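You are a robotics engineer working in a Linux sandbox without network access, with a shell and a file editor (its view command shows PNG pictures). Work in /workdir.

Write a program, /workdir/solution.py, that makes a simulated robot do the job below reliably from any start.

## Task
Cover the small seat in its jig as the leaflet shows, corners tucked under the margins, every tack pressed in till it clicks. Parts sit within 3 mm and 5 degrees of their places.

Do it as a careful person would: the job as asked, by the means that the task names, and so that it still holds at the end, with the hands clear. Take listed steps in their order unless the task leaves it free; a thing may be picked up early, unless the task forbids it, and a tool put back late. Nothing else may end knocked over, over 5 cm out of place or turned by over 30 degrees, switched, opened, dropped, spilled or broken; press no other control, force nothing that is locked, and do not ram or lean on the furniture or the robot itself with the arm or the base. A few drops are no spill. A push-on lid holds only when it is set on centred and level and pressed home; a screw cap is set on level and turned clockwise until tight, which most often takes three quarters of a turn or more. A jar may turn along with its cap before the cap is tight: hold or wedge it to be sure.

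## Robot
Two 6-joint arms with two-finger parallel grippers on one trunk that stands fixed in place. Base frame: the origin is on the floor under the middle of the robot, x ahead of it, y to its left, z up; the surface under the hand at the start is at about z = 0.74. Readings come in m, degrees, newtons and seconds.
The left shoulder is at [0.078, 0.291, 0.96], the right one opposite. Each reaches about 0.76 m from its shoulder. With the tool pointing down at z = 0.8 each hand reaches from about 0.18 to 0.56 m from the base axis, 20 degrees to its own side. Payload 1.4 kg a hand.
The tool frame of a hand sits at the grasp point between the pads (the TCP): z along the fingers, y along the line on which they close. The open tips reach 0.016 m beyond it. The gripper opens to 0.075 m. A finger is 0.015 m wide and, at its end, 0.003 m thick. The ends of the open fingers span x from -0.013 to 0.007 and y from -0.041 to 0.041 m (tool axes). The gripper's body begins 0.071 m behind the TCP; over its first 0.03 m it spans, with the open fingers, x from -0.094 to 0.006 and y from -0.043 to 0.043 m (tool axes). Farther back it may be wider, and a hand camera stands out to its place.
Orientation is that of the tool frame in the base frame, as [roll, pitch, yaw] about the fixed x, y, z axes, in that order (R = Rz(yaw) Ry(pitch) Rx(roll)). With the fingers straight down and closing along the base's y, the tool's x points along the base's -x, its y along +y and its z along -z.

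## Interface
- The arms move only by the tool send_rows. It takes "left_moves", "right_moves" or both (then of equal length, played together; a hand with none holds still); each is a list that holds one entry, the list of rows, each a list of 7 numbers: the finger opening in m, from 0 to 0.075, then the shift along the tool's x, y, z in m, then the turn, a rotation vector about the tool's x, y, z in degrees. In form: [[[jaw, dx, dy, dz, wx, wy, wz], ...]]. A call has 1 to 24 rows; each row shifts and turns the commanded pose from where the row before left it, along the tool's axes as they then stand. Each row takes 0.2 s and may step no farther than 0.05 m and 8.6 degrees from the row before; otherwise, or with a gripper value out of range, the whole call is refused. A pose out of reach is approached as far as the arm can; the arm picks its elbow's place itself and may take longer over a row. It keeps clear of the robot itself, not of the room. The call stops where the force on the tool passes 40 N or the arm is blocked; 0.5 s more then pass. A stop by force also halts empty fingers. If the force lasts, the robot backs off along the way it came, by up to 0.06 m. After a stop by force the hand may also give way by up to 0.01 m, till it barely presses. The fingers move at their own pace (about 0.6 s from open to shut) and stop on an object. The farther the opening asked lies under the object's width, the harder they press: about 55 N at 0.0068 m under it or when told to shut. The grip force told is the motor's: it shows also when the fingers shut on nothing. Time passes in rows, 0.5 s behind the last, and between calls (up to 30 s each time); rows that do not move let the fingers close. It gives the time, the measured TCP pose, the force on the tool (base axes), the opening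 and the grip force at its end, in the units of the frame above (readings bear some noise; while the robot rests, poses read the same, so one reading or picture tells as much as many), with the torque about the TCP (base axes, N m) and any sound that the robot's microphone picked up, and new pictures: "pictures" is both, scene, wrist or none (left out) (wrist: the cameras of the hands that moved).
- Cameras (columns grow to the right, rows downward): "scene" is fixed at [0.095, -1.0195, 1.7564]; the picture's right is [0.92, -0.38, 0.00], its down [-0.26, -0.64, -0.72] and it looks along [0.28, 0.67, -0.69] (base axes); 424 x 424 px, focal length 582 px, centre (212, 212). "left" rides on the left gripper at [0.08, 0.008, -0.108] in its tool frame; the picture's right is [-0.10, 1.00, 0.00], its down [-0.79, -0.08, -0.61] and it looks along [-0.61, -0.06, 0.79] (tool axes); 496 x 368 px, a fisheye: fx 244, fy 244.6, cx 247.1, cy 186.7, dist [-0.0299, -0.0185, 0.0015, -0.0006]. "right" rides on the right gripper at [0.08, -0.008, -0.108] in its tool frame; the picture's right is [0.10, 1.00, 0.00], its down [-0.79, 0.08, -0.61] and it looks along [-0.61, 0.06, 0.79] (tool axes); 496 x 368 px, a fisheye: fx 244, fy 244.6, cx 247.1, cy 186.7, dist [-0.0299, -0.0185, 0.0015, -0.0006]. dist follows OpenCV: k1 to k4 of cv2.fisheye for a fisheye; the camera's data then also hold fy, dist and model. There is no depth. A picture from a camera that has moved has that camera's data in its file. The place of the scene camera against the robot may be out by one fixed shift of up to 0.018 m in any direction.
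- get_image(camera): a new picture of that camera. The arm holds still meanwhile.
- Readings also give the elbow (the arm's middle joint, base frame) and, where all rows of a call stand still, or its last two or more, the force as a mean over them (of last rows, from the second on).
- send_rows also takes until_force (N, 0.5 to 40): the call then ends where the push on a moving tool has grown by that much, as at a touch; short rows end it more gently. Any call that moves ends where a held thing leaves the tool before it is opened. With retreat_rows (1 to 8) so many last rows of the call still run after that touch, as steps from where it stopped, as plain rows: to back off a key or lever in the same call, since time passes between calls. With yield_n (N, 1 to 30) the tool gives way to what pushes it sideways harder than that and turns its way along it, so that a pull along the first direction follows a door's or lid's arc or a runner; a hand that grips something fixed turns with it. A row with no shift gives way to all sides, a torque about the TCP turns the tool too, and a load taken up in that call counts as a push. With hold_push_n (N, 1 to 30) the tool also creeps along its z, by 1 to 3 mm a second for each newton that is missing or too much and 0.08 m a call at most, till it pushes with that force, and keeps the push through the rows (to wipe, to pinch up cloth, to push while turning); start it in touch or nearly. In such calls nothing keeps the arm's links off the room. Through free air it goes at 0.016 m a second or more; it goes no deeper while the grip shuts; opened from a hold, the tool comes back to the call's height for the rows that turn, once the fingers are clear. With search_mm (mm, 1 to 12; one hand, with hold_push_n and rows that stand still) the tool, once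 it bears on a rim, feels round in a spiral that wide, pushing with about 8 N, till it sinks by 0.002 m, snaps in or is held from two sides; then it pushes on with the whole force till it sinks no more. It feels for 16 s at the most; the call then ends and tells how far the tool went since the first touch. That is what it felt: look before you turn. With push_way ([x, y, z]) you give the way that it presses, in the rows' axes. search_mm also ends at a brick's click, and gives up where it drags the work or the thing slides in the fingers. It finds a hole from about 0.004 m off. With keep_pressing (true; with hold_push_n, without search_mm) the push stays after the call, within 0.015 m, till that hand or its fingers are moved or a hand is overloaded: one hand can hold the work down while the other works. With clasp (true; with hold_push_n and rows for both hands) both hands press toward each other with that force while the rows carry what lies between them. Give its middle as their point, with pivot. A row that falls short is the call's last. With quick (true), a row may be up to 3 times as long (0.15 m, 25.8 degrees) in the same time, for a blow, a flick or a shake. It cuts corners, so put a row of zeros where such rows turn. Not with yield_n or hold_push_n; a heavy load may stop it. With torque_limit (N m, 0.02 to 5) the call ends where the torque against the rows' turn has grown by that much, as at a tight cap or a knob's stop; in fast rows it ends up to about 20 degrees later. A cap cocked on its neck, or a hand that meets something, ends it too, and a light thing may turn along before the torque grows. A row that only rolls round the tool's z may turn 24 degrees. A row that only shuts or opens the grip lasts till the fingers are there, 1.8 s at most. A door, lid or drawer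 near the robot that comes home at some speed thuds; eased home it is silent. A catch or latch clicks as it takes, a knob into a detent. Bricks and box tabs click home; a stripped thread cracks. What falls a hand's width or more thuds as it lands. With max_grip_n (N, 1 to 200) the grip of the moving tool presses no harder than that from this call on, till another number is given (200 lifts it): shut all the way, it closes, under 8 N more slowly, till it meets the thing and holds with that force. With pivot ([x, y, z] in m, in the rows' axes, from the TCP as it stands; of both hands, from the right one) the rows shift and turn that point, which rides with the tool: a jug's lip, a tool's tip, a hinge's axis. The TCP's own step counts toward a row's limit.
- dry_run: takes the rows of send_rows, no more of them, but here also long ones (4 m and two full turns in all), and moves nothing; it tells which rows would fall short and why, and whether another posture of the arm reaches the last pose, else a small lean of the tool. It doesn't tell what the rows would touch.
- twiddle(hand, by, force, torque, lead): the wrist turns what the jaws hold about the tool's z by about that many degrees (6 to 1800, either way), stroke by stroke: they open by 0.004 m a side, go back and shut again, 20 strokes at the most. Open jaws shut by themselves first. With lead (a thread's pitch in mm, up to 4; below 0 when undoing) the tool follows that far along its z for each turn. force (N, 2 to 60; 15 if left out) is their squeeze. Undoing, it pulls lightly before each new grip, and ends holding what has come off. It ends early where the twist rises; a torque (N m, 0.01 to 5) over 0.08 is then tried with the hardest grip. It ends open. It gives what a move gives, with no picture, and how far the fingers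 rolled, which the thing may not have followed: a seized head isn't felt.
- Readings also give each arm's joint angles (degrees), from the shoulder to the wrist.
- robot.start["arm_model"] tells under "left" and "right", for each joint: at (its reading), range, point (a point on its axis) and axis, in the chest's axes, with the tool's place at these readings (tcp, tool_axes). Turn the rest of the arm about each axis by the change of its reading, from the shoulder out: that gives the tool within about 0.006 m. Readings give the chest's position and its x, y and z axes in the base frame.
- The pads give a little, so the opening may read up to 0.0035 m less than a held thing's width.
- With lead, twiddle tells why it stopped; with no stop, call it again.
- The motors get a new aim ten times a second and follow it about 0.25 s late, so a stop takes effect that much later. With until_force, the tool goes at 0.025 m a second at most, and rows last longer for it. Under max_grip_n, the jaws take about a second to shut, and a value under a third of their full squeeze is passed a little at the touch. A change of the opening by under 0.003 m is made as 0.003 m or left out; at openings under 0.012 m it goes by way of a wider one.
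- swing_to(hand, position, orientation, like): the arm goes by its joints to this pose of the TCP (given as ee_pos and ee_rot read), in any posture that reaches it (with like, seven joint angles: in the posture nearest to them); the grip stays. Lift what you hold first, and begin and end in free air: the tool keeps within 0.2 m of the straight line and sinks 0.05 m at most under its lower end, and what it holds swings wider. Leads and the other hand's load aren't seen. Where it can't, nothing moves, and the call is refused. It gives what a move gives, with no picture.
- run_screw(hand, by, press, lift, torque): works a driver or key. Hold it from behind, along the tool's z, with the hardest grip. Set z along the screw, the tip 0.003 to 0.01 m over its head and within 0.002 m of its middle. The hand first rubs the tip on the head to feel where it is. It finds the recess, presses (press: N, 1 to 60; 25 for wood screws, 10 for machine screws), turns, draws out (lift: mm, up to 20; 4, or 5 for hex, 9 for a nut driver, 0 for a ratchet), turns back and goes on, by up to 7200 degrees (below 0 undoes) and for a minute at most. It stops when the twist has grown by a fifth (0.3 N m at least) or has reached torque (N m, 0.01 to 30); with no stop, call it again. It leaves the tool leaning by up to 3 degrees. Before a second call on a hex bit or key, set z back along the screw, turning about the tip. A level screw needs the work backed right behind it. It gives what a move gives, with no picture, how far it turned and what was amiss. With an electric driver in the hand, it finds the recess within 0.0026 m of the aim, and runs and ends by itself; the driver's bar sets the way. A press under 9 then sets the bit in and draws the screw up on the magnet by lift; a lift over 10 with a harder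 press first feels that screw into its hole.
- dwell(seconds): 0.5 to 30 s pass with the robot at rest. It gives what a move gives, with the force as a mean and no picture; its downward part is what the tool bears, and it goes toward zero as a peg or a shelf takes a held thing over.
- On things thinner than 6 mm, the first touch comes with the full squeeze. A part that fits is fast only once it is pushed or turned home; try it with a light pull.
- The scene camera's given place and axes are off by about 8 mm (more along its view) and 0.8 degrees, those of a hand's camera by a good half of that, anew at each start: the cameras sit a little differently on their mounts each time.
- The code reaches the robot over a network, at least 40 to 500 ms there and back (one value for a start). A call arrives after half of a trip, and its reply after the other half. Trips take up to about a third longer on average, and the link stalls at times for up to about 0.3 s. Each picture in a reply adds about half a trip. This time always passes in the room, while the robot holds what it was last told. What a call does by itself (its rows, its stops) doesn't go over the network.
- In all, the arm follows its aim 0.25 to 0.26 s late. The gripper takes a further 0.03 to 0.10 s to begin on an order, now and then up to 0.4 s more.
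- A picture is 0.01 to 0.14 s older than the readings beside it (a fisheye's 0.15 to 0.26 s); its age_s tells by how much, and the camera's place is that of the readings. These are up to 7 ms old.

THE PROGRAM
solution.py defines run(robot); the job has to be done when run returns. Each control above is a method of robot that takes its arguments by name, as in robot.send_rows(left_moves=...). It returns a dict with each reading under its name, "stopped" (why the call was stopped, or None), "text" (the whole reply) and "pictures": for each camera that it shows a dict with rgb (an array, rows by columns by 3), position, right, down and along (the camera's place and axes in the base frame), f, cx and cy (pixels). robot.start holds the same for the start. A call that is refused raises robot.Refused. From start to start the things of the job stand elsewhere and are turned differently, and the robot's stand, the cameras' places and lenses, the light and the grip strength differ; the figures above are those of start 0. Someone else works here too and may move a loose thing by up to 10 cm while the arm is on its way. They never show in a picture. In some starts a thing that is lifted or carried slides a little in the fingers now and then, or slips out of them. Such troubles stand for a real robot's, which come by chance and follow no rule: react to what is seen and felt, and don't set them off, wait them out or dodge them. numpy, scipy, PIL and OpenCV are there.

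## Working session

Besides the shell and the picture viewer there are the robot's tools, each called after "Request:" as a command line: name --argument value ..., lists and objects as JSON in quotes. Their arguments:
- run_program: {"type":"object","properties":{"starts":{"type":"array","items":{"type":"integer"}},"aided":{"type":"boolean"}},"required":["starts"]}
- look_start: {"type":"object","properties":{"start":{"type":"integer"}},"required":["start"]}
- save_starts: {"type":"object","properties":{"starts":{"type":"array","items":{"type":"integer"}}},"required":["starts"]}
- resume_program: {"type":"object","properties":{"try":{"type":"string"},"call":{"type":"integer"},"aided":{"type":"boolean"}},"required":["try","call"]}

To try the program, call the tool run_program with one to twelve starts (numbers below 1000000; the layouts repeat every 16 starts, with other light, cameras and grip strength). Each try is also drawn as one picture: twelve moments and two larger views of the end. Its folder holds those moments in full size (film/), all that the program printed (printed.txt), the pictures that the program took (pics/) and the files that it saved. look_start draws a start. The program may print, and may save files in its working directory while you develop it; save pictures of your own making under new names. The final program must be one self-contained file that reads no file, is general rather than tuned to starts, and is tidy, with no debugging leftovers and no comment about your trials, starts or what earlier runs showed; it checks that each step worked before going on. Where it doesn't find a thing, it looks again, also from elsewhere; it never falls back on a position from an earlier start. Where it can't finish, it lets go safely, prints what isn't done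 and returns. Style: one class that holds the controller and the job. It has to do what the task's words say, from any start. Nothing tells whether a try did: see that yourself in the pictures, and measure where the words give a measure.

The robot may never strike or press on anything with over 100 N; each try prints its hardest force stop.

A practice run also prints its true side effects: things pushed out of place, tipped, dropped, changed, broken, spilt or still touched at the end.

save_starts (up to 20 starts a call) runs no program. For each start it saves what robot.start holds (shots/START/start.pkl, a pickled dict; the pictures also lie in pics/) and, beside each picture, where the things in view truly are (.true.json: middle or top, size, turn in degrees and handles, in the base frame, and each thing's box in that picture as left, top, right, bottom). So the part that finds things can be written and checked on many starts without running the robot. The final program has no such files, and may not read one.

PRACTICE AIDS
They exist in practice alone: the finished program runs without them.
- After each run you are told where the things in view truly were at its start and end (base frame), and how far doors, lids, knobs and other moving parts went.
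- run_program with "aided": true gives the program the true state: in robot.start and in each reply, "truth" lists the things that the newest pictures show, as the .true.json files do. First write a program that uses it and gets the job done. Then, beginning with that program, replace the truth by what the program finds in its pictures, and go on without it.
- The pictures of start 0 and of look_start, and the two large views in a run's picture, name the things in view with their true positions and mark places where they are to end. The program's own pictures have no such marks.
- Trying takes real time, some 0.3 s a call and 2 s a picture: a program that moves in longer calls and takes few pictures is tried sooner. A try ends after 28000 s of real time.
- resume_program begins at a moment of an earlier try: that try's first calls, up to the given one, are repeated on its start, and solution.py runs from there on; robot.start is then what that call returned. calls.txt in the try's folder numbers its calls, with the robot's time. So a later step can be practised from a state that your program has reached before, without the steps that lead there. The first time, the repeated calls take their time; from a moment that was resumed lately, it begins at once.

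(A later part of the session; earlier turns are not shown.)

```bash
cd /workdir && sed -n 420,860p core.py
```

```text
        start = self.robot.start
        model, picture = start['arm_model'][side], start['pictures'][side]
        chest, axes = np.array(start['chest position']), np.array(start['chest axes']).T
        limits = np.radians(model['range'])[JOINTS]
        arm = Bag(side=side, params=slice(index * len(ARM_PRIOR), (index + 1) * len(ARM_PRIOR)),
                  q0=np.radians(model['at'])[JOINTS], low=limits[:, 0] + 0.03, high=limits[:, 1] - 0.03,
                  points=np.array(model['point'])[JOINTS] @ axes.T + chest,
                  axes=unit(np.array(model['axis'])[JOINTS] @ axes.T), tcp=axes @ model['tcp'] + chest,
                  tool=squared(axes @ np.array(model['tool_axes']).T), now=None, slack=np.zeros(6), slack_at=None,
                  jaw=min(0.075, start[side + '_width']), mat=MAT_COLOUR, reach_down=0.)
        arm.low[2] = np.radians(21)
        rot = Rotation.from_euler('xyz', start[side + '_ee_rot'], degrees=True).as_matrix()
        arm.camera_pos = rot.T @ (picture['position'] - np.array(start[side + '_ee_pos']))
        arm.camera_rot = rot.T @ squared(np.array([picture[k] for k in ('right', 'down', 'along')]).T)
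        arm.lens = Bag(focal=np.array([picture['f'], picture['fy']]), centre=np.array([picture['cx'], picture['cy']]),
                       dist=np.array(picture['dist']))
        return arm

    def take(self, reply):
        """Keep the readings of a reply."""
        self.reply = reply
        for side, arm in self.arms.items():
            q = np.radians(reply[side + '_joint angles'])[JOINTS]
            lag = np.zeros(6) if arm.now is None else np.clip(arm.now.lag + (q - arm.now.q) / np.radians(0.15), -1, 1)
            arm.now = Bag(q=q, lag=lag, pos=np.array(reply[side + '_ee_pos']),
                          rot=Rotation.from_euler('xyz', reply[side + '_ee_rot'], degrees=True).as_matrix())
            arm.width, arm.force = reply[side + '_width'], self.heading.T @ reply[side + '_contact_force']

    def true_tool(self, arm, reading, slack=0.):
        """Where the tool really is in the jig's frame at a reading, and how that depends on the arm's errors."""
        x = self.fit[arm.params]
        p0, r0, points, axes = forward(arm, reading.q)
        torques = weight_torques(r0, points, axes)
        errors = x[ZERO] + slack
        errors[1:5] += x[SAG] * torques
        errors[[0, 4, 5]] -= x[PLAY] * reading.lag[[0, 4, 5]]
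        p1, r1, points, axes = forward(arm, reading.q + errors)
        links = unit(points[2:4] - points[1:3])
        frame = self.heading.T @ turn(np.r_[x[TILT], 0])
        foot = self.heading.T @ (points[0] - self.origin) + x[BASE]
        pos = foot + frame @ (p1 + reading.pos - p0 + x[LINK] @ links - points[0])
        rot = frame @ r1 @ r0.T @ reading.rot
        points, axes = foot + (points - points[0]) @ frame.T, axes @ frame.T
        joints = np.vstack([np.cross(axes, pos - points).T, axes.T])
        jac = np.zeros((6, len(x)))
        jac[:, ZERO], jac[:, SAG] = joints, joints[:, 1:5] * torques
        jac[:, PLAY] = -joints[:, [0, 4, 5]] * reading.lag[[0, 4, 5]]
        jac[:3, BASE], jac[:3, LINK] = np.eye(3), frame @ links.T
        jac[:3, TILT], jac[3:, TILT] = np.cross(self.heading[:2], pos - foot).T, self.heading[:2].T
        return pos, rot, jac

    def slack_near(self, arm, q):
        """The joints' play as last seen; it counts only near that posture."""
        if arm.slack_at is None:
            return np.zeros(6)
        return arm.slack * np.exp(-np.sum((q - arm.slack_at) ** 2) / 0.3 ** 2)

    def tool(self, arm):
        return self.true_tool(arm, arm.now, self.slack_near(arm, arm.now.q))[:2]

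    def posture(self, arm, pos, rot, near=None):
        """The reading at which the tool really has this pose, or None if it is out of reach."""
        want_pos, want_rot = self.origin + self.heading @ pos, self.heading @ rot
        if near is None:
            wrist = want_pos - 0.2 * want_rot[:, 2] - 0.044 * want_rot[:, 0] - arm.points[0]
            swing = np.radians(bearing(wrist))
            roll = np.radians(wrap(bearing([want_rot[1, 1], -want_rot[0, 1]]) - bearing(wrist)))
            sign = np.sign(arm.axes[0, 2])
            q = np.clip([sign * swing, 0.6, 1.4, 0.9, 1.57, -sign * roll], arm.low, arm.high)
            near = Bag(q=q, lag=arm.now.lag)
            near.pos, near.rot = forward(arm, q)[:2]
        wide = Bag(**{**vars(arm), 'low': arm.low - 0.1, 'high': arm.high + 0.1})
        for _ in range(3):
            p, r, _ = self.true_tool(arm, near, self.slack_near(arm, near.q))
            goal_pos = near.pos + self.heading @ (pos - p)
            goal_rot = self.heading @ rot @ r.T @ self.heading.T @ near.rot
            q = inverse(wide, goal_pos, goal_rot, near.q)
            if q is None:
                return None
            near = Bag(q=q, lag=arm.now.lag, pos=goal_pos, rot=goal_rot)
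        return near if np.all(q > arm.low) and np.all(q < arm.high) else None

    def goal(self, arm, pos, rot):
        goal = None if pos is None else self.posture(arm, pos, rot)
        if goal is None:
            raise Trouble(f'a place is out of the {arm.side} arm\'s reach')
        return goal

    def note(self, *what):
        pass

    # ---------------------------------------------------------------- seeing

    def place_view(self, view, slack=0.):
        """Give a hand camera's picture its true place and lens; returns how the place depends on the errors."""
        arm = self.arms[view.side]
        x = self.fit[arm.params]
        view.tool_pos, view.tool_rot, jac = self.true_tool(arm, view.reading, slack)
        lever = view.tool_rot @ (arm.camera_pos + x[SHIFT])
        view.pos, view.rot = view.tool_pos + lever, view.tool_rot @ turn(x[TURN]) @ arm.camera_rot
        view.lens = Bag(focal=arm.lens.focal * (1 + x[LENS][0]), centre=arm.lens.centre + x[LENS][1:],
                        dist=arm.lens.dist)
        jac[:3] -= skew(lever) @ jac[3:]
        jac[:3, SHIFT] = jac[3:, TURN] = view.tool_rot
        return jac

    def make_view(self, arm, picture):
        axes = squared(np.array([picture[k] for k in ('right', 'down', 'along')]).T)
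        reading = Bag(**{**vars(arm.now), 'rot': axes @ arm.camera_rot.T})
        view = Bag(side=arm.side, reading=reading, rgb=picture['rgb'].astype(np.float32), width=arm.width, marks=[])
        self.place_view(view, self.slack_near(arm, reading.q))
        view.free = self.hand_mask(view)
        return view

    def new_part(self, pose, spread):
        """Add the unknown pose (x, y, z, turns about x, y, z) of a thing to the fit; returns where it is kept."""
        self.prior, self.spread, self.fit = np.r_[self.prior, pose], np.r_[self.spread, spread], np.r_[self.fit, pose]
        self.covariance = np.pad(self.covariance, (0, 6))
        self.covariance[-6:, -6:] = np.diag(np.square(spread))
        return slice(len(self.fit) - 6, len(self.fit))

    def set_flap(self, flap, angle, doubt):
        edges = [FLAP_LENGTH * turn(np.radians(angle + k * doubt) * flap.axis) @ UP for k in (-1.4, 1.4)]
        self.boxes[flap.name] = bounds([flap.pivot + side * flap.half * flap.axis + edge
                                        for side in (1, -1) for edge in edges + [0]], 0.001)
        if len(flap.eyelets):
            flap.part = self.new_part(np.r_[flap.pivot, np.radians(angle) * flap.axis],
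                                      np.r_[[0.0002 + 0.00006 * doubt] * 2, 0.0002,
                                            np.radians(doubt) * np.abs(flap.axis) + 1e-4])

    def set_slab(self, slab, pos, rot, spread):
        slab.part = self.new_part(np.r_[pos, rotvec(rot)], spread)
        self.boxes[slab.name] = bounds(self.on_part(slab.part, SLAB_CORNERS), 0)

    def on_part(self, part, points):
        if part is None:
            return np.array(points, float)
        return self.fit[part][:3] + np.asarray(points, float) @ turn(self.fit[part][3:]).T

    def mark_model(self, view, marks):
        """Where marks (part, point) should show, how that depends on the fit, and on the joints' play."""
        arm = self.arms[view.side]
        place = self.place_view(view)
        points = np.array([view.tool_pos + view.tool_rot @ mark[1] if mark[0] == 'hand' else self.on_part(*mark[:2])
                           for mark in marks])
        pixels = project(view, points)
        slopes = np.stack([project(view, points + step) - pixels for step in 1e-6 * np.eye(3)], -1) / 1e-6
        jac = np.zeros((len(marks), 2, len(self.fit)))
        for row, slope, point, pixel, mark in zip(jac, slopes, points, pixels, marks):
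            own = np.hstack([-slope, slope @ skew(point - view.pos)]) @ place
            own[:, LENS] = np.c_[pixel - view.lens.centre, np.eye(2)]
            if mark[0] == 'hand':
                own[:, ZERO] = own[:, BASE.start:LENS.start] = 0
            row[:, arm.params] = own
            if isinstance(mark[0], slice):
                row[:, mark[0]] = np.hstack([slope, -slope @ skew(point - self.fit[mark[0]][:3])])
        jac = jac.reshape(-1, len(self.fit))
        return pixels.ravel(), jac, jac[:, arm.params][:, ZERO] * SLACK

    def weigh(self, view):
        """Turn a picture's marks (part, point, pixel, blur) into their share of the normal equations."""
        pixels, jac, play = self.mark_model(view, view.marks)
        miss = np.concatenate([mark[2] for mark in view.marks]) - pixels
        noise = np.diag(np.repeat([mark[3] for mark in view.marks], 2) ** 2) + play @ play.T
        root = np.linalg.cholesky(noise)
        view.rows = solve_triangular(root, jac, lower=True)
        view.values = solve_triangular(root, miss + jac @ self.fit, lower=True)
        view.slack = SLACK * (play.T @ np.linalg.solve(noise, miss))

    def refit(self, views):
        for view in views:
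            self.weigh(view)
        normal, right = np.diag(self.spread ** -2.), self.prior / self.spread ** 2
        for view in self.sightings:
            n = view.rows.shape[1]
            normal[:n, :n] += view.rows.T @ view.rows
            right[:n] += view.rows.T @ view.values
        self.covariance = np.linalg.inv(normal)
        self.fit = self.covariance @ right

    def learn(self, view, marks):
        """Refine the fit by the marks seen in a picture, leaving out those that don't agree with the rest."""
        marks = list(marks)
        while marks:
            pixels, jac, play = self.mark_model(view, marks)
            miss = np.concatenate([mark[2] for mark in marks]) - pixels
            doubt = jac @ self.covariance @ jac.T
            noise = np.diag(np.repeat([mark[3] for mark in marks], 2) ** 2 + 1e-3 * np.diag(doubt)) + play @ play.T
            sureness = np.linalg.inv(doubt + 2 * noise)
            odd = np.abs(sureness @ miss / np.sqrt(np.diag(sureness))).reshape(-1, 2).max(1)
            if odd.max() < 4:
                break
            marks.pop(odd.argmax())
        arm = self.arms[view.side]
        if marks:
            view.marks = marks
            self.sightings.append(view)
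            own = [other for other in self.sightings if other.side == view.side]
            for _ in range(3):
                self.refit(own if len(own) < 16 else [view])
            self.weigh(view)
            arm.slack, arm.slack_at = view.slack, view.reading.q
        self.place_view(view, self.slack_near(arm, view.reading.q))
        return len(marks)

    def doubts(self, view, part, points, normal):
        """How far from its place in a plane each point may show; infinite where it is out of sight."""
        pixels, jac, play = self.mark_model(view, [(part, point) for point in points])
        blur = np.sqrt((((jac @ self.covariance) * jac).sum(1) + (play ** 2).sum(1)).reshape(-1, 2).max(1))
        rays = self.on_part(part, points) - view.pos
        grain = (rays ** 2).sum(1) / (np.abs(rays @ normal) + 1e-6) / view.lens.focal[0]
        shows = sample(view.free, pixels.reshape(-1, 2)) * (np.abs(unit(rays) @ normal) > 0.3)
        return np.where(shows, (3 * blur + 1) * grain, np.inf), grain

    def hole_marks(self, view, holes, part, points):
        """Pair the holes seen in a picture with the drilled holes of a part."""
        places = self.on_part(part, points)
        reach = min(self.doubts(view, part, points, UP)[0].min() + 0.002, 0.022)
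        seen = on_level(view, holes, places[:, 2].mean())[:, :2]
        _, pairs, _, _ = match_pattern(places[:, :2], seen, np.arange(-8, 9, 2) if reach > 0.008 else [0], reach, 0.004)
        return [(part, points[i], holes[k], 0.15) for i, k in pairs if len(pairs) >= (1 if reach < 0.008 else 3)]

    def ring_marks(self, view, part, points, axes, radius, stuff):
        """Find the round openings of a part in a picture."""
        axes = axes @ turn(self.fit[part][3:]).T
        marks = []
        for point, reach, grain in zip(points, *self.doubts(view, part, points, np.cross(*axes))):
            if reach < 9 * radius and radius > 2.5 * grain:
                places, scores = ring_map(view, self.on_part(part, point), axes, radius, min(reach, 0.018), stuff)
                middle, share = ring_middle(view, places[scores.argmax()], axes, radius)
                if scores.max() > 0.55 and share > 0.65:
                    marks.append((part, point, project(view, middle), 0.3 / share ** 2))
        return marks

    def find_marks(self, view):
        holes = wood_holes(view.rgb)
        marks = self.tip_marks(view)
        for rack in (RACK_HOLES[:5], RACK_HOLES[5:]):
            marks += self.hole_marks(view, holes, None, rack)
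        if self.ply.part and not self.ply.covered:
            marks += self.hole_marks(view, holes, self.ply.part, PLY_HOLES)
        for slab in (self.foam, self.ply):
            if slab.part:
                marks += self.ring_marks(view, slab.part, FINGER_HOLES, np.eye(3)[:2], FINGER_HOLE_RADIUS, slab.name)
        for flap in self.margins:
            if flap.part:
                facing = np.sign((view.pos - flap.pivot) @ turn(self.fit[flap.part][3:]) @ flap.inward)
                marks += self.ring_marks(view, flap.part, flap.eyelets + 0.001 * facing * flap.inward,
                                         np.array([flap.axis, UP]), EYELET_RADIUS, 'linen')
        return marks

    def look(self, arm):
        """Take a picture and refine the fit by all that is known in it."""
        view = self.picture(arm)
        self.learn(view, self.find_marks(view))
        return view

    def tip_marks(self, view):
        """The hand's own fingertips, where they stand against something bright."""
        marks = []
        for side in (1, -1) if view.width > 0.04 else ():
            point = FINGERTIP + [0, side * (view.width / 2 + 0.0013), 0]
            tip, base = project(view, view.tool_pos + np.array([point, point - [0.004, 0, 0.01]]) @ view.tool_rot.T)
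            way = unit(base - tip)
            along, across = np.mgrid[-26:26:0.25, -20:20:0.25]
            pixels = tip + along[..., None] * way + across[..., None] * [way[1], -way[0]]
            red = sample(view.rgb[..., 0], pixels)
            bright, dark = np.median(red[:24]), np.percentile(red[-40:], 12)
            _, labels, boxes, _ = cv2.connectedComponentsWithStats((red < (bright + dark) / 2).astype(np.uint8))
            finger = labels == np.bincount(labels[-8:].ravel(), minlength=2)[1:].argmax() + 1
            if bright < 1.9 * dark or not finger.any() or finger[:24].any():
                continue
            end = along[finger].min()
            if 15 < (finger & (along < end + 6)).sum() / 16 < 45:
                marks.append(('hand', point, pixels[finger & (along < end + 2)].mean(0) - way, 0.5))
        return marks

    def hand_mask(self, view):
        """The pixels that the arm's own hand leaves free."""
        free = np.zeros(view.rgb.shape[:2], np.uint8)
        cv2.circle(free, tuple(int(v) for v in view.lens.centre), 255, 1, -1)
        x, z, thickness = FINGER.T
        for side in (1, -1):
            edges = [np.c_[x, side * (view.width / 2 + y), z] for y in (0 * x - 0.0005, thickness + 0.0005)]
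            for k in range(len(FINGER) // 2 - 1):
                slab = np.vstack([edge[[k, k + 1, -k - 1, -k - 2]] for edge in edges])
                pixels = project(view, view.tool_pos + slab @ view.tool_rot.T)
                cv2.fillConvexPoly(free, cv2.convexHull(pixels.round().astype(np.int32)), 0)
        free[int(view.lens.centre[1]) + 65:, 100:395] = 0
        return cv2.erode(free, np.ones((3, 3)))

    def tint(self, view):
        """Work out, pixel by pixel, what looks like a tack's head and what like its pin."""
        if hasattr(view, 'head'):
            return
        rgb = cv2.GaussianBlur(view.rgb, (0, 0), 0.7)
        red, green, blue = rgb[::3, ::3].reshape(-1, 3).T
        mat = (green > 1.08 * red) & (green > 1.03 * blue) & (green > 35) & (blue > 0.85 * red)
        arm = self.arms[view.side]
        if mat.sum() > 1500:
            arm.mat = np.median(np.c_[red, green, blue][mat], 0)
        red, green, blue = (rgb * MAT_COLOUR / arm.mat + 3).transpose(2, 0, 1)
        plain = ramp(np.log(red / np.maximum(green, blue)), -0.15, -0.03)
        wood = ramp(np.log(red / blue), 0.36, 0.5) * ramp(red, 35, 55)
        pale = ramp(blue - cv2.morphologyEx(blue, cv2.MORPH_OPEN, np.ones((9, 9))), 12, 50)
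        view.head = plain * (1 - wood) * ramp(green, 125, 100)
        view.pin = pale * (1 - wood)
        rows, columns = np.mgrid[:rgb.shape[0]:4, :rgb.shape[1]:4]
        ground = on_level(view, np.stack([columns, rows], -1) + 1.5, TABLE)[..., 0].astype(np.float32)
        view.on_table = cv2.resize(np.clip(ground, -1, 1), rgb.shape[1::-1]) > TABLE_EDGE + 0.002

    def patch(self, view, point):
        """The surroundings of a point as the camera faces them, weighted for tack_match."""
        self.tint(view)
        ray = unit(point - view.pos)
        across = unit(np.cross(ray, view.rot[:, 1]))
        patch = Bag(eye=view.pos, ray=ray, distance=np.linalg.norm(point - view.pos),
                    plane=np.array([across, np.cross(ray, across)]))
        grid = np.mgrid[-0.024:0.0241:0.001, -0.024:0.0241:0.001].reshape(2, -1).T
        patch.grid = grid[np.linalg.norm(grid, axis=1) < 0.024]
        pixels = project(view, point + patch.grid @ patch.plane)
        head, pin, free, on_table = (sample(layer.astype(np.float32), pixels)
                                     for layer in (view.head, view.pin, view.free, view.on_table))
        patch.head = free * np.minimum(2 * head - 1, on_table) / 180
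        patch.pin = free * (2 * pin + 0.6 * head - 0.7) / 120
        patch.seen = free[np.linalg.norm(patch.grid, axis=1) < 0.01].mean()
        return patch

    def spot_tacks(self, view):
        """The pixels at the middles of blobs that may be the heads of tacks."""
        self.tint(view)
        blobs = ((view.head > 0.5) & view.on_table & (view.free > 0)).astype(np.uint8)
        blobs = cv2.morphologyEx(blobs, cv2.MORPH_OPEN, cv2.getStructuringElement(cv2.MORPH_ELLIPSE, (4, 4)))
        _, _, boxes, middles = cv2.connectedComponentsWithStats(blobs)
        found = []
        for box, middle in zip(boxes[1:], middles[1:]):
            place = on_level(view, middle - 0.5, 0.004)
            size = np.linalg.norm(place - view.pos) / view.lens.focal[0]
            if size < 0.0014 and 3e-5 < box[4] * size ** 2 < 5e-4 and max(box[2:4]) * size < 0.035:
                found.append(middle - 0.5)
        return found

    def ground_under(self, point):
        """The height of what a tack would rest on at a place."""
        boxes = np.array(self.fixtures + [self.boxes['seat']])
        over = (boxes[:, 0:4:2] < point[:2]).all(1) & (boxes[:, 1:4:2] > point[:2]).all(1)
        return boxes[over, 5].max(initial=TABLE)

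    def fit_tack(self, views, pixel, like=None):
        """The tack at a pixel of the first view that best explains all views: lying, upside down or standing in a rack."""
        best = Bag(score=0.)
        for ground in (0., TABLE, RACK_HOLES[0, 2], RIM) if like is None else (like.ground,):
            start = on_level(views[0], pixel, ground + 0.006)
            if ground not in [self.ground_under(start + np.r_[0.007 * way, 0]) for way in CIRCLE[::4]]:
                continue
            patches = [self.patch(view, start) for view in views]
            patches = [patch for patch in patches if patch.seen > 0.3]
            if not patches:
                continue

            def place(poses):
                rise = np.radians(poses[:, 3])
                height = ground + HEAD_RADIUS * np.abs(np.cos(rise)) + HEAD_HALF * np.abs(np.sin(rise))
                ray = patches[0].ray
                heads = start + np.c_[poses[:, :2], 0 * rise] + np.outer((height - start[2]) / ray[2], ray)
                return heads, tack_axis(poses[:, 2], poses[:, 3])

            def rate(poses):
                return sum(tack_match(patch, *place(poses)) for patch in patches) / len(patches)

            kinds = [[(0, 0, yaw, 0) for yaw in range(0, 360, 15)], [(0, 0, 0, 90)]]
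            if like is not None:
                kinds = [[(0, 0, bearing(like.axis), np.degrees(np.arcsin(like.axis[2])).round())]]
            elif np.linalg.norm(RACK_HOLES[:, :2] - start[:2], axis=1).min() < 0.006 and ground == RACK_HOLES[0, 2]:
                kinds = [[(0, 0, 0, -90)]]
            for poses in kinds:
                poses = np.array(poses, float)
                pose = poses[rate(poses).argmax()]
                steps = np.diag([0.002, 0.002, 10, 10])[:2 if abs(pose[3]) > 80 else 3]
                for _ in range(16):
                    poses = pose + np.vstack([0 * pose, steps, -steps])
                    if len(steps) > 2 and like is None:
                        poses[:, 3] = self.pin_rise(*place(poses), ground)
                    scores = rate(poses)
                    pose, steps = poses[scores.argmax()], steps * (0.5 if scores.argmax() == 0 else 1)
                    if steps[0, 0] < 0.0001:
                        break
                head, axis = (values[0] for values in place(pose[None]))
                tack = Bag(head=head, axis=axis, ground=ground, score=scores.max() + 0.1 * (pose[3] < -80), tries=0)
                if axis[2] > -0.9:
                    tack.score -= 100 * self.misfit(tack)
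                if tack.score > best.score:
                    best = tack
        return best

    def pin_rise(self, heads, axes, ground):
        """By how many degrees the pins of lying tacks have to slope up to clear the mat's edge."""
        level = unit(axes * [1, 1, 0])
        along = np.arange(0.006, PIN_END, 0.001)
        points = heads[:, None] + along[:, None] * level[:, None]
        over = (points[..., 0] > MAT_FRONT) & (np.abs(points[..., 1]) < MAT_SIDE)
        return np.degrees((over * np.arctan2(PIN_RADIUS - ground - HEAD_RADIUS, along)).max(1)).clip(0, 40) * (ground < 0)

    def misfit(self, tack):
        """How far a tack's head would be sunk into something, or would hang in the air."""
        across = unit(np.cross(tack.axis, [0.001, 0, 1]))
        rim = tack.head + HEAD_RADIUS * CIRCLE @ np.array([across, np.cross(tack.axis, across)])
        rim = np.vstack([rim + side * HEAD_HALF * tack.axis for side in (1, -1)])
        gap = box_gaps(rim, np.array(self.fixtures + [self.boxes['seat']])).min()
        return max(abs(gap) - 0.0015, 0)

    # ---------------------------------------------------------------- keeping clear

    def obstacles(self):
        front, top = self.heading.T[0] @ ([0.175, 0, 0] - self.origin), 0.852 - self.origin[2]
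        return np.array(self.fixtures + list(self.boxes.values()) + [(-1, front, -1, 1, top - 0.055, top)])

    def clearance(self, pos, rot, jaw, ground=None):
        """The least gap between the hand at a pose and anything else; a ground that it is meant to graze counts less."""
        balls, boxes = HAND if jaw is None else hand_balls(jaw), self.obstacles()
        points = pos + balls[:, :3] @ rot.T
        if ground is not None:
            boxes[np.abs(boxes[:, 5] - ground) < 0.0025, 5] -= 0.003
        gaps = box_gaps(points, boxes).min(1)
        for tack in self.tacks:
            if pos[2] < 0.1 and np.linalg.norm(tack.head - pos) < 0.2:
                gaps = np.minimum(gaps, tack_gaps(points, tack))
        return (gaps - balls[:, 3]).min()

    def reaches(self, arm, pos, rot, rise=0.025):
        """Whether the arm gets to a pose and to one above it with some joint travel to spare."""
        for lift in {0, rise}:
            goal = self.posture(arm, pos + lift * UP, rot) if self.stretch(arm, pos + lift * UP, rot) < 0.52 else None
            if goal is None or min((goal.q - arm.low).min(), (arm.high - goal.q).min()) < 0.03:
                return False
        return True

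    def stretch(self, arm, pos, rot):
        """How far the wrist would be from the shoulder at a pose."""
        wrist = self.origin + self.heading @ (pos - rot @ [0.044, 0, 0.1665]) - arm.points[0]
        out, fingers = unit(wrist * [1, 1, 0]), self.heading @ rot[:, 2]
```

```bash
cd /workdir && sed -n 860,1260p core.py
```

```text
        out, fingers = unit(wrist * [1, 1, 0]), self.heading @ rot[:, 2]
        return np.linalg.norm(wrist - 0.074 * unit(out * (fingers @ out) + UP * fingers[2]) - 0.02 * out - 0.041 * UP)

    def above(self, arm, pos, rot, rise):
        """A place over a pose, drawn back as far as the arm needs, or None."""
        places = (pos + [-back, 0, rise] for back in (0, 0.004, 0.01, 0.02, 0.04))
        return next((place for place in places if self.reaches(arm, place, rot, 0)), None)

    def nearest_arms(self, point):
        return sorted(self.arms.values(), key=lambda arm: np.linalg.norm(self.origin + self.heading @ point - arm.points[0]))

    def radial(self, arm, point):
        """The bearing of a point from the arm's foot."""
        return bearing(point - self.heading.T @ (arm.points[0] - self.origin))

    def vantage(self, arm, point, distance=0.19, turns=(0, 30, -30, 60, -60, 90, -90)):
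        """A free pose from which the hand's camera looks down on a point, or None."""
        for pitch, farther in ((-5, 0), (-5, 0.03), (10, 0.02), (10, 0.06), (25, 0.06), (25, 0.1), (35, 0.13)):
            for turned in turns:
                rot = attitude(self.radial(arm, point) + turned, pitch)
                pos = point - rot @ (arm.camera_pos + (distance + farther) * np.array([-0.33, 0, 0.944]))
                if self.clearance(pos, rot, 0.06) > 0.012 and self.reaches(arm, pos, rot, 0):
                    return pos, rot
        return None

    # ---------------------------------------------------------------- moving

    def send(self, arm, rows, rest=0, **options):
        """Play rows and then so many still ones, 24 to a call."""
        rows = rows + [[float(arm.jaw)] + [0.] * 6] * rest
        for i in range(0, len(rows), 24):
            self.take(self.robot.send_rows(**{arm.side + '_moves': [rows[i:i + 24]]}, **options))
            if self.reply['stopped']:
                arm.aim = arm.now.pos, arm.now.rot
                break
        return self.reply

    def rows_to(self, arm, pos, rot, step):
        """Rows that take the arm's aim straight to a pose as the readings give it."""
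        here, axes = arm.aim
        twist = rotvec(axes.T @ rot)
        count = int(max(np.linalg.norm(pos - here) / step, np.degrees(np.linalg.norm(twist)) / 8.4)) + 1
        rows = []
        for _ in range(count):
            rows.append([float(v) for v in (arm.jaw, *(axes.T @ (pos - here) / count), *np.degrees(twist / count))])
            axes = axes @ turn(twist / count)
        arm.aim = pos, rot
        return rows

    def move(self, arm, *poses, step=0.03, **options):
        """Go through poses of the jig's frame in straight lines."""
        goals = [self.goal(arm, pos, rot) for pos, rot in poses]
        return self.send(arm, [row for goal in goals for row in self.rows_to(arm, goal.pos, goal.rot, step)], **options)

    def nudge(self, arm, shift, spin=(0, 0, 0), step=0.01, **options):
        """Shift and turn the aim by so much in the jig's frame."""
        pos, rot = arm.aim
        return self.send(arm, self.rows_to(arm, pos + self.heading @ shift, turn(self.heading @ spin) @ rot, step),
                         **options)

    def lag(self, arm):
        """How far the tool is from its aim, in the jig's axes."""
        return self.heading.T @ (arm.now.pos - arm.aim[0])

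    def resync(self, arm):
        """In free air the tool follows its aim; where it is far off, the robot has cut the aim short."""
        off = np.linalg.norm(self.lag(arm)) > 0.012 or np.linalg.norm(rotvec(arm.aim[1].T @ arm.now.rot)) > 0.05
        if off:
            arm.aim = arm.now.pos, arm.now.rot
        return off

    def ease(self, arm, shift, spin, rows=2, swirl=0., **options):
        """Shift and turn the aim with a dying quiver, which keeps the joints from sticking; maybe circling on the way."""
        pos, rot = arm.aim
        quivering = []
        for k in range(1, rows + 8):
            share, size = min(k / rows, 1), min((rows + 7 - k) / 8, 1)
            circle = swirl * np.array([np.cos(k * 1.3), np.sin(k * 1.3), 0]) * (k < rows)
            quivering += self.rows_to(arm, pos + share * shift + circle,
                                      turn(share * spin) @ rot @ turn((-1) ** k * size * QUIVER), 0.045)
        return self.send(arm, quivering, **options)

    def steer(self, arm, pos, rot, gain=1., **options):
        """Ease the aim on by as much as the tool is off a pose, which makes up for a load's sag."""
        goal = self.goal(arm, pos, rot)
        return self.ease(arm, gain * (goal.pos - arm.now.pos), gain * rotvec(goal.rot @ arm.now.rot.T), **options)

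    def close_in(self, arm, pos, rot, within=0.0008, rows=2):
        """Steer till the tool is at a pose; the height matters least."""
        for attempt in range(4):
            if self.reply['stopped'] or np.linalg.norm((pos - self.tool(arm)[0]) * [1, 1, 0.3]) < within:
                break
            self.steer(arm, pos, rot, gain=0.7 if attempt else 1, rows=2 if attempt else rows)

    def settle(self, arm, pos, rot, within=0.0007, rows=2):
        """Go to a near pose in free air and take out what the soft joints leave over."""
        goal = self.goal(arm, pos, rot)
        self.ease(arm, goal.pos - arm.aim[0], rotvec(goal.rot @ arm.aim[1].T), rows)
        self.close_in(arm, pos, rot, within)
        if np.linalg.norm((pos - self.tool(arm)[0]) * [1, 1, 0.5]) > 0.004:
            raise Trouble(f'the {arm.side} hand doesn\'t get to its place')

    def raised(self, arm, pos, rot, level):
        """Joint angles for a pose lifted to a level, drawn in if it is out of reach there."""
        inward = unit((self.heading.T @ (arm.points[0] - self.origin) - pos) * [1, 1, 0])
        for back in (0, 0.02, 0.05, -0.03, -0.06):
            goal = self.posture(arm, np.r_[pos[:2], max(pos[2], level)] + back * inward, rot)
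            if goal is not None:
                return goal.q
        return None

    def route(self, arm, pos, rot, goal):
        """Joint angles from here to a goal, by way of the lowest level at which the hand stays clear."""
        here, axes = self.tool(arm)
        offset = self.heading @ here + self.origin - arm.now.pos, self.heading @ pos + self.origin - goal.pos
        twist = (rotvec(self.heading @ axes @ arm.now.rot.T), rotvec(self.heading @ rot @ goal.rot.T))
        best = (-np.inf, None)
        for level in (-1, 0.06, 0.09, 0.125, 0.16, 0.21):
            stops = [arm.now.q, goal.q]
            if level > 0:
                if level < min(here[2], pos[2]):
                    continue
                stops[1:1] = [self.raised(arm, p, r, level) for p, r in ((here, axes), (pos, rot)) if p[2] < level]
                if any(q is None for q in stops):
                    continue
            legs = [np.linspace(a, b, int(np.abs((b - a) * [2, 2, 1.5, 1, 1, 1]).max() / 0.13) + 2)[1:]
                    for a, b in zip(stops, stops[1:])]
            way = np.vstack([arm.now.q] + legs)
            gaps, places = [], []
            for share, q in zip(np.linspace(0, 1, len(way)), way):
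                p, r = forward(arm, q)[:2]
                p = self.heading.T @ (p + (1 - share) * offset[0] + share * offset[1] - self.origin)
                r = self.heading.T @ turn((1 - share) * twist[0] + share * twist[1]) @ r
                gaps.append(self.clearance(p, r, max(arm.jaw, arm.width)))
                places.append(p)
            gone = np.r_[0, np.cumsum(np.linalg.norm(np.diff(places, axis=0), axis=1))]
            wanted = np.minimum(0.7 * gaps[0] + 0.2 * gone, 0.7 * gaps[-1] + 0.2 * (gone[-1] - gone))
            spare = (gaps - np.minimum(wanted, 0.025 + arm.reach_down))[1:-1].min(initial=1)
            if spare > best[0] and min(gaps[1:]) > min(0, gaps[0]):
                best = (spare, legs)
                if spare > -0.001:
                    break
        if best[1] is None:
            raise Trouble(f'the {arm.side} hand has no clear way')
        return best[1]

    def travel(self, arm, pos, rot, jaw=None):
        """Go to a pose in free air, by the joints and over whatever is in the way."""
        self.resync(arm)
        goal = self.goal(arm, pos, rot)
        arm.jaw = arm.jaw if jaw is None else jaw
        rows = []
        for leg in self.route(arm, pos, rot, goal):
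            for q in leg:
                rows += self.rows_to(arm, *forward(arm, q)[:2], 0.048)
            rows.append([float(arm.jaw)] + [0.] * 6)
        self.send(arm, rows, rest=1)
        if self.resync(arm) or self.reply['stopped']:
            raise Trouble(f'the {arm.side} arm was stopped on its way')
        return self.reply

    def grip(self, arm, jaw, force=None, **options):
        arm.jaw = jaw
        if force is not None:
            options['max_grip_n'] = force
        self.send(arm, [], rest=1 if force is None else 4, **options)
        return arm.width

    def press(self, arm, point, force, rows=5, **options):
        """Lean on a point with a force: put the aim where the soft joints give just that."""
        q = arm.now.q
        pos, _, points, axes = forward(arm, q)
        lever = pos + self.heading @ (point - self.tool(arm)[0]) - points
        bend = np.cross(axes, lever) @ (self.heading @ force) / STIFFNESS
        return self.send(arm, self.rows_to(arm, *forward(arm, q + bend)[:2], 0.02), **options)

    def picture(self, arm):
        """A picture from the hand's camera, taken once the arm is at rest."""
        for _ in range(3):
            before = arm.now.q
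            self.send(arm, [], rest=1, pictures='wrist')
            if np.abs(arm.now.q - before).max() < np.radians(0.25):
                break
        return self.make_view(arm, self.reply['pictures'][arm.side])

    # ---------------------------------------------------------------- finding the jig

    def park(self, arm):
        side = 1 if arm.side == 'left' else -1
        self.travel(arm, self.heading.T @ ([0.24, side * 0.5, 1.0] - self.origin), self.heading.T @ attitude(side * 45))

    def use(self, arm):
        """One arm works at a time; the other waits at its side."""
        if self.active is not None and self.active is not arm:
            self.park(self.active)
        self.active = arm

    def find_rack(self, arm):
        """Look for the arm's own rack; returns the picture, the marks of its holes and its middle in the base frame."""
        side, holes = (1, RACK_HOLES[:5]) if arm.side == 'left' else (-1, RACK_HOLES[5:])
        for x, y, z in ((0.38, 0.3, 0.97), (0.38, 0.2, 0.97), (0.38, 0.42, 0.97), (0.3, 0.3, 0.95), (0.44, 0.3, 0.94)):
            self.travel(arm, np.array([x, side * y, z]) - self.origin, attitude(), jaw=0.075)
            view = self.picture(arm)
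            pixels = wood_holes(view.rgb)
            seen = on_level(view, pixels, holes[0, 2])
            for inner in (holes, holes[[0, 1, 2, 4]], holes[[0, 1, 3, 4]], holes[[0, 2, 3, 4]]):
                _, pairs, _, _ = match_pattern(inner[:, :2], seen[:, :2], np.arange(-30, 31, 2), 0.35, 0.006)
                if len(pairs) == len(inner):
                    middle = np.mean([seen[k] - inner[i] + holes[2] for i, k in pairs], 0)
                    return view, [(None, inner[i], pixels[k], 0.15) for i, k in pairs], middle + self.origin
        raise Trouble(f'the {arm.side} rack of the jig is nowhere to be seen')

    def find_jig(self):
        """Set the jig's frame by its two racks."""
        left, right = self.arms.values()
        first, second = (left, right) if left.now.pos[1] > -right.now.pos[1] else (right, left)
        self.park(second)
        found = {}
        for arm in (first, second):
            found[arm.side] = self.find_rack(arm)
            self.park(arm)
        self.heading = about_z(bearing(found['left'][2] - found['right'][2]) - 90)
        self.origin = (found['left'][2] + found['right'][2]) / 2 - self.heading @ RACK_HOLES.mean(0)
        self.boxes, self.fixtures = {'seat': (-0.112, 0.112, -0.137, 0.137, -1, 0.046)}, FIXTURES + BATTENS
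        for view, marks, _ in found.values():
            self.learn(view, marks)
        for flap in self.corners + self.margins:
            self.set_flap(flap, -35, 2)
        for slab in (self.foam, self.ply):
            self.boxes[slab.name] = bounds(slab.home + SLAB_CORNERS, 0)

    def survey(self):
        """Show each hand's camera the jig from many sides, which tells the arm's errors."""
        for slab, side, arm in ((self.ply, -1, self.arms['right']), (self.foam, 1, self.arms['left'])):
            self.use(arm)
            for x, y, z, yaw, pitch in SURVEY:
                try:
                    self.travel(arm, np.array([x, side * y, z]), attitude(side * yaw, pitch), jaw=0.075)
                except Trouble:
                    continue
                view = self.picture(arm)
                if slab.part is None:
                    self.spot_slab(view, slab, slab.home)
                self.learn(view, self.find_marks(view))
        feet = [self.heading.T @ (arm.points[0] - self.origin) + self.fit[arm.params][BASE] for arm in self.arms.values()]
        self.heading = about_z(90 - bearing(feet[0] - feet[1]))
        self.origin = np.mean([arm.points[0] for arm in self.arms.values()], 0) - self.heading @ np.mean(feet, 0)
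        for _ in range(4):
            self.refit(self.sightings)

    # ---------------------------------------------------------------- the foam and the ply

    def spot_slab(self, view, slab, around):
        """Seek a slab's two finger holes in a picture and give the slab a fresh pose by them."""
        best = Bag(score=1.1, ends=None)
        for z in {slab.home[2], slab.seated, slab.seated + 0.025, slab.seated + 0.05}:
            places, scores = ring_map(view, np.r_[around[:2], z], np.eye(3)[:2], FINGER_HOLE_RADIUS, 0.15, slab.name)
            first = places[scores.argmax()]
            scores = scores * (np.abs(np.linalg.norm(places - first, axis=1) - 0.058) < 0.007)
            rough = np.array([first, places[scores.argmax()]])
            for lean in LEANS if scores.max() > 0.5 else ():
                tilt = turn(np.radians(lean))
                rays, middle = rough - view.pos, rough.mean(0) - view.pos
                ends, shares = zip(*(ring_middle(view, view.pos + ray * (middle @ tilt[:, 2]) / (ray @ tilt[:, 2]),
                                                 tilt.T[:2], FINGER_HOLE_RADIUS) for ray in rays))
                scale = 0.058 / (np.linalg.norm(ends[0] - ends[1]) + 1e-6)
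                score = scores.max() + np.mean(shares) - abs(scale - 1) - 0.01 * np.linalg.norm(lean)
                if score > best.score:
                    best = Bag(score=score, ends=view.pos + scale * (ends - view.pos), tilt=tilt)
        if best.ends is None:
            return False
        middle, rot = best.ends.mean(0), about_z(bearing(best.ends[0] - best.ends[1]) % 180 - 90)
        on_battens = on_level(view, project(view, middle), slab.home[2])
        if np.linalg.norm(on_battens - slab.home) < 0.03 and abs(middle[2] - slab.home[2]) < 0.04:
            self.set_slab(slab, on_battens, rot, [0.015, 0.015, 0.0003, 0.002, 0.002, 0.06])
        else:
            self.set_slab(slab, middle, best.tilt @ rot, [0.02, 0.02, 0.02, 0.03, 0.03, 0.06])
        return True

    def find_slab(self, slab, around):
        """Look for a slab where it should be, and then all along its way to the seat."""
        slab.part = None
        for place in [around, around + [-0.07, 0, 0]] + [slab.home * [0, share, 1] for share in (0, 0.5, 1, 1.3, -0.4)]:
            for arm in self.nearest_arms(place):
                pose = self.slab_vantage(arm, place)
                if pose is not None:
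                    self.use(arm)
                    self.travel(arm, *pose, jaw=0.075)
                    view = self.picture(arm)
                    found = self.spot_slab(view, slab, place)
                    self.learn(view, self.find_marks(view))
                    if found:
                        return
                    break
        raise Trouble(f'the {slab.name} is nowhere to be seen')

    def look_at(self, place):
        """Look down on a place from well above, with the working arm if it can; None if neither gets there."""
        for arm in [self.active] + self.nearest_arms(place):
            pose = self.slab_vantage(arm, place)
            if pose is not None:
                self.use(arm)
                self.travel(arm, *pose, jaw=0.075)
                return self.look(arm)
        return None

    def slab_vantage(self, arm, place):
        for pitch, distance in ((5, 0.2), (15, 0.2), (25, 0.22), (35, 0.24)):
            rot = attitude(self.radial(arm, place), pitch)
            pos = place - rot @ (arm.camera_pos + distance * np.array([-0.3, 0, 0.954]))
            if self.clearance(pos, rot, 0.075) > 0.02 and self.stretch(arm, pos, rot) < 0.5 and self.reaches(arm, pos, rot, 0):
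                return pos, rot
        return None

    def slab_pose(self, arm, slab, held, place, least=0., steepest=20):
        """The tool's pose that has a held slab's lowest edge at a place's height, as level as the reach allows."""
        for tilt in np.radians(np.arange(0, steepest + 1, 2)):
            axes = turn([0, -tilt, 0])
            rot = axes @ held.rot.T
            pos = place + max(slab.half[0] * np.sin(tilt), least) * UP + slab.thickness * axes[:, 2] - rot @ held.pos
            if self.stretch(arm, pos, rot) < 0.508:
                return pos, rot
        return None, None

    def plan_carry(self, slab, place, drop):
        """The arm, the slab's pose in its tool's axes and how far the slab is to drop at a place; or None."""
        middle, axes = self.fit[slab.part][:3], turn(self.fit[slab.part][3:])
        ways = [(abs(pitch - 25) / 6 + abs(roll) / 5 + tilt / 3 + more / 0.008 + (arm is not self.active) / 2,
                 arm.side, pitch, roll, tilt, drop + more)
                for arm in self.arms.values() for pitch in (0, 10, 18, 25, 28, 31, 33)
                for roll in range(-6, 7, 3) for tilt in (0, 4, 8, 10) for more in (0, 0.008)]
        for _, side, pitch, roll, tilt, fall in sorted(ways):
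            arm, (offset, rot) = self.arms[side], slab_hold(pitch, roll, slab.depth)
            held = Bag(pos=-rot.T @ offset, rot=rot.T)
            poses = [(middle + axes @ offset, axes @ rot), self.slab_pose(arm, slab, held, place, fall, tilt),
                     self.slab_pose(arm, slab, held, np.r_[place[:2], CARRY], 0, tilt + 8)]
            if all(pos is not None and self.reaches(arm, pos, rot, 0) and self.clearance(pos, rot, None) > 0.002
                   for pos, rot in poses):
                return arm, held, fall
        return None

    def take_slab(self, arm, slab, held):
        """Put the fingertips into a slab's two holes and pinch the web between them."""
        def grasp(rise):
            rot = turn(self.fit[slab.part][3:]) @ held.rot.T
            return self.above(arm, self.fit[slab.part][:3] - rot @ held.pos, rot, rise), rot

        self.travel(arm, *grasp(0.055), jaw=0.075)
        if sum(mark[0] == slab.part for mark in self.look(arm).marks) < 2:
            raise Trouble(f'the {slab.name} isn\'t where it was')
        arm.jaw = 0.054
        self.settle(arm, *grasp(slab.depth + 0.007), within=0.001, rows=4)
        self.steer(arm, *grasp(0), rows=4)
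        if self.tool(arm)[0][2] > grasp(0)[0][2] + 0.005:
            raise Trouble(f'the fingers don\'t go into the {slab.name}\'s holes')
        if not 0.018 < self.grip(arm, 0, slab.squeeze) < 0.05:
            raise Trouble(f'the fingers don\'t get hold of the {slab.name}')

    def check_hold(self, arm, name, least):
        if arm.width < least or self.reply['stopped']:
            raise Trouble(f'the {name} has left the fingers')

    def see_held_slab(self, arm, slab, held):
        """Measure how a slab hangs in the fingers."""
        self.check_hold(arm, slab.name, 0.015)
        view = self.picture(arm)
        pos, rot = view.tool_pos, view.tool_rot
        fit = outline_fit(view, slab, pos + rot @ held.pos, rot @ held.rot)
        self.note(arm, 'held', fit)
        if fit is not None:
            shift, spin = rot.T @ (fit[0] - pos) - held.pos, rotvec(rot.T @ fit[1] @ held.rot.T)
            trust = 1 if np.linalg.norm(shift) > 0.003 else 0.6
            held.pos, held.rot = held.pos + trust * shift, turn(trust * spin) @ held.rot

    def carry_slab(self, slab):
        """Take a slab by its finger holes and let it down in the seat, or first where the other arm can get at it."""
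        for place, drop in ((slab.floor * UP, slab.drop), (slab.halfway, 0.002)):
            plan = self.plan_carry(slab, place, drop)
            if plan is not None:
                break
        else:
            raise Trouble(f'neither arm can carry the {slab.name} from where it lies')
        arm, held, drop = plan
        self.use(arm)
        self.note(arm, 'plan', arm.side, np.degrees(np.arcsin(held.rot[2, :2])), drop, place)
        self.take_slab(arm, slab, held)
        rise = max(CARRY + slab.thickness - self.fit[slab.part][2], 0.02)
        slab.part = None
        self.boxes.pop(slab.name)
        pos, rot = self.tool(arm)
        self.move(arm, *((self.above(arm, pos, rot, up), rot) for up in (0.02, rise)), step=0.015)
        self.see_held_slab(arm, slab, held)

        def over(height, least=0.):
            return self.slab_pose(arm, slab, held, np.r_[place[:2], height], least)

        across = over(CARRY - self.lag(arm)[2] - 0.004)
        if across[0] is None:
            self.move(arm, (pos + 0.005 * UP, rot), step=0.015)
            raise Trouble(f'the {slab.name} hangs askew')
        self.move(arm, across, step=0.025)
```

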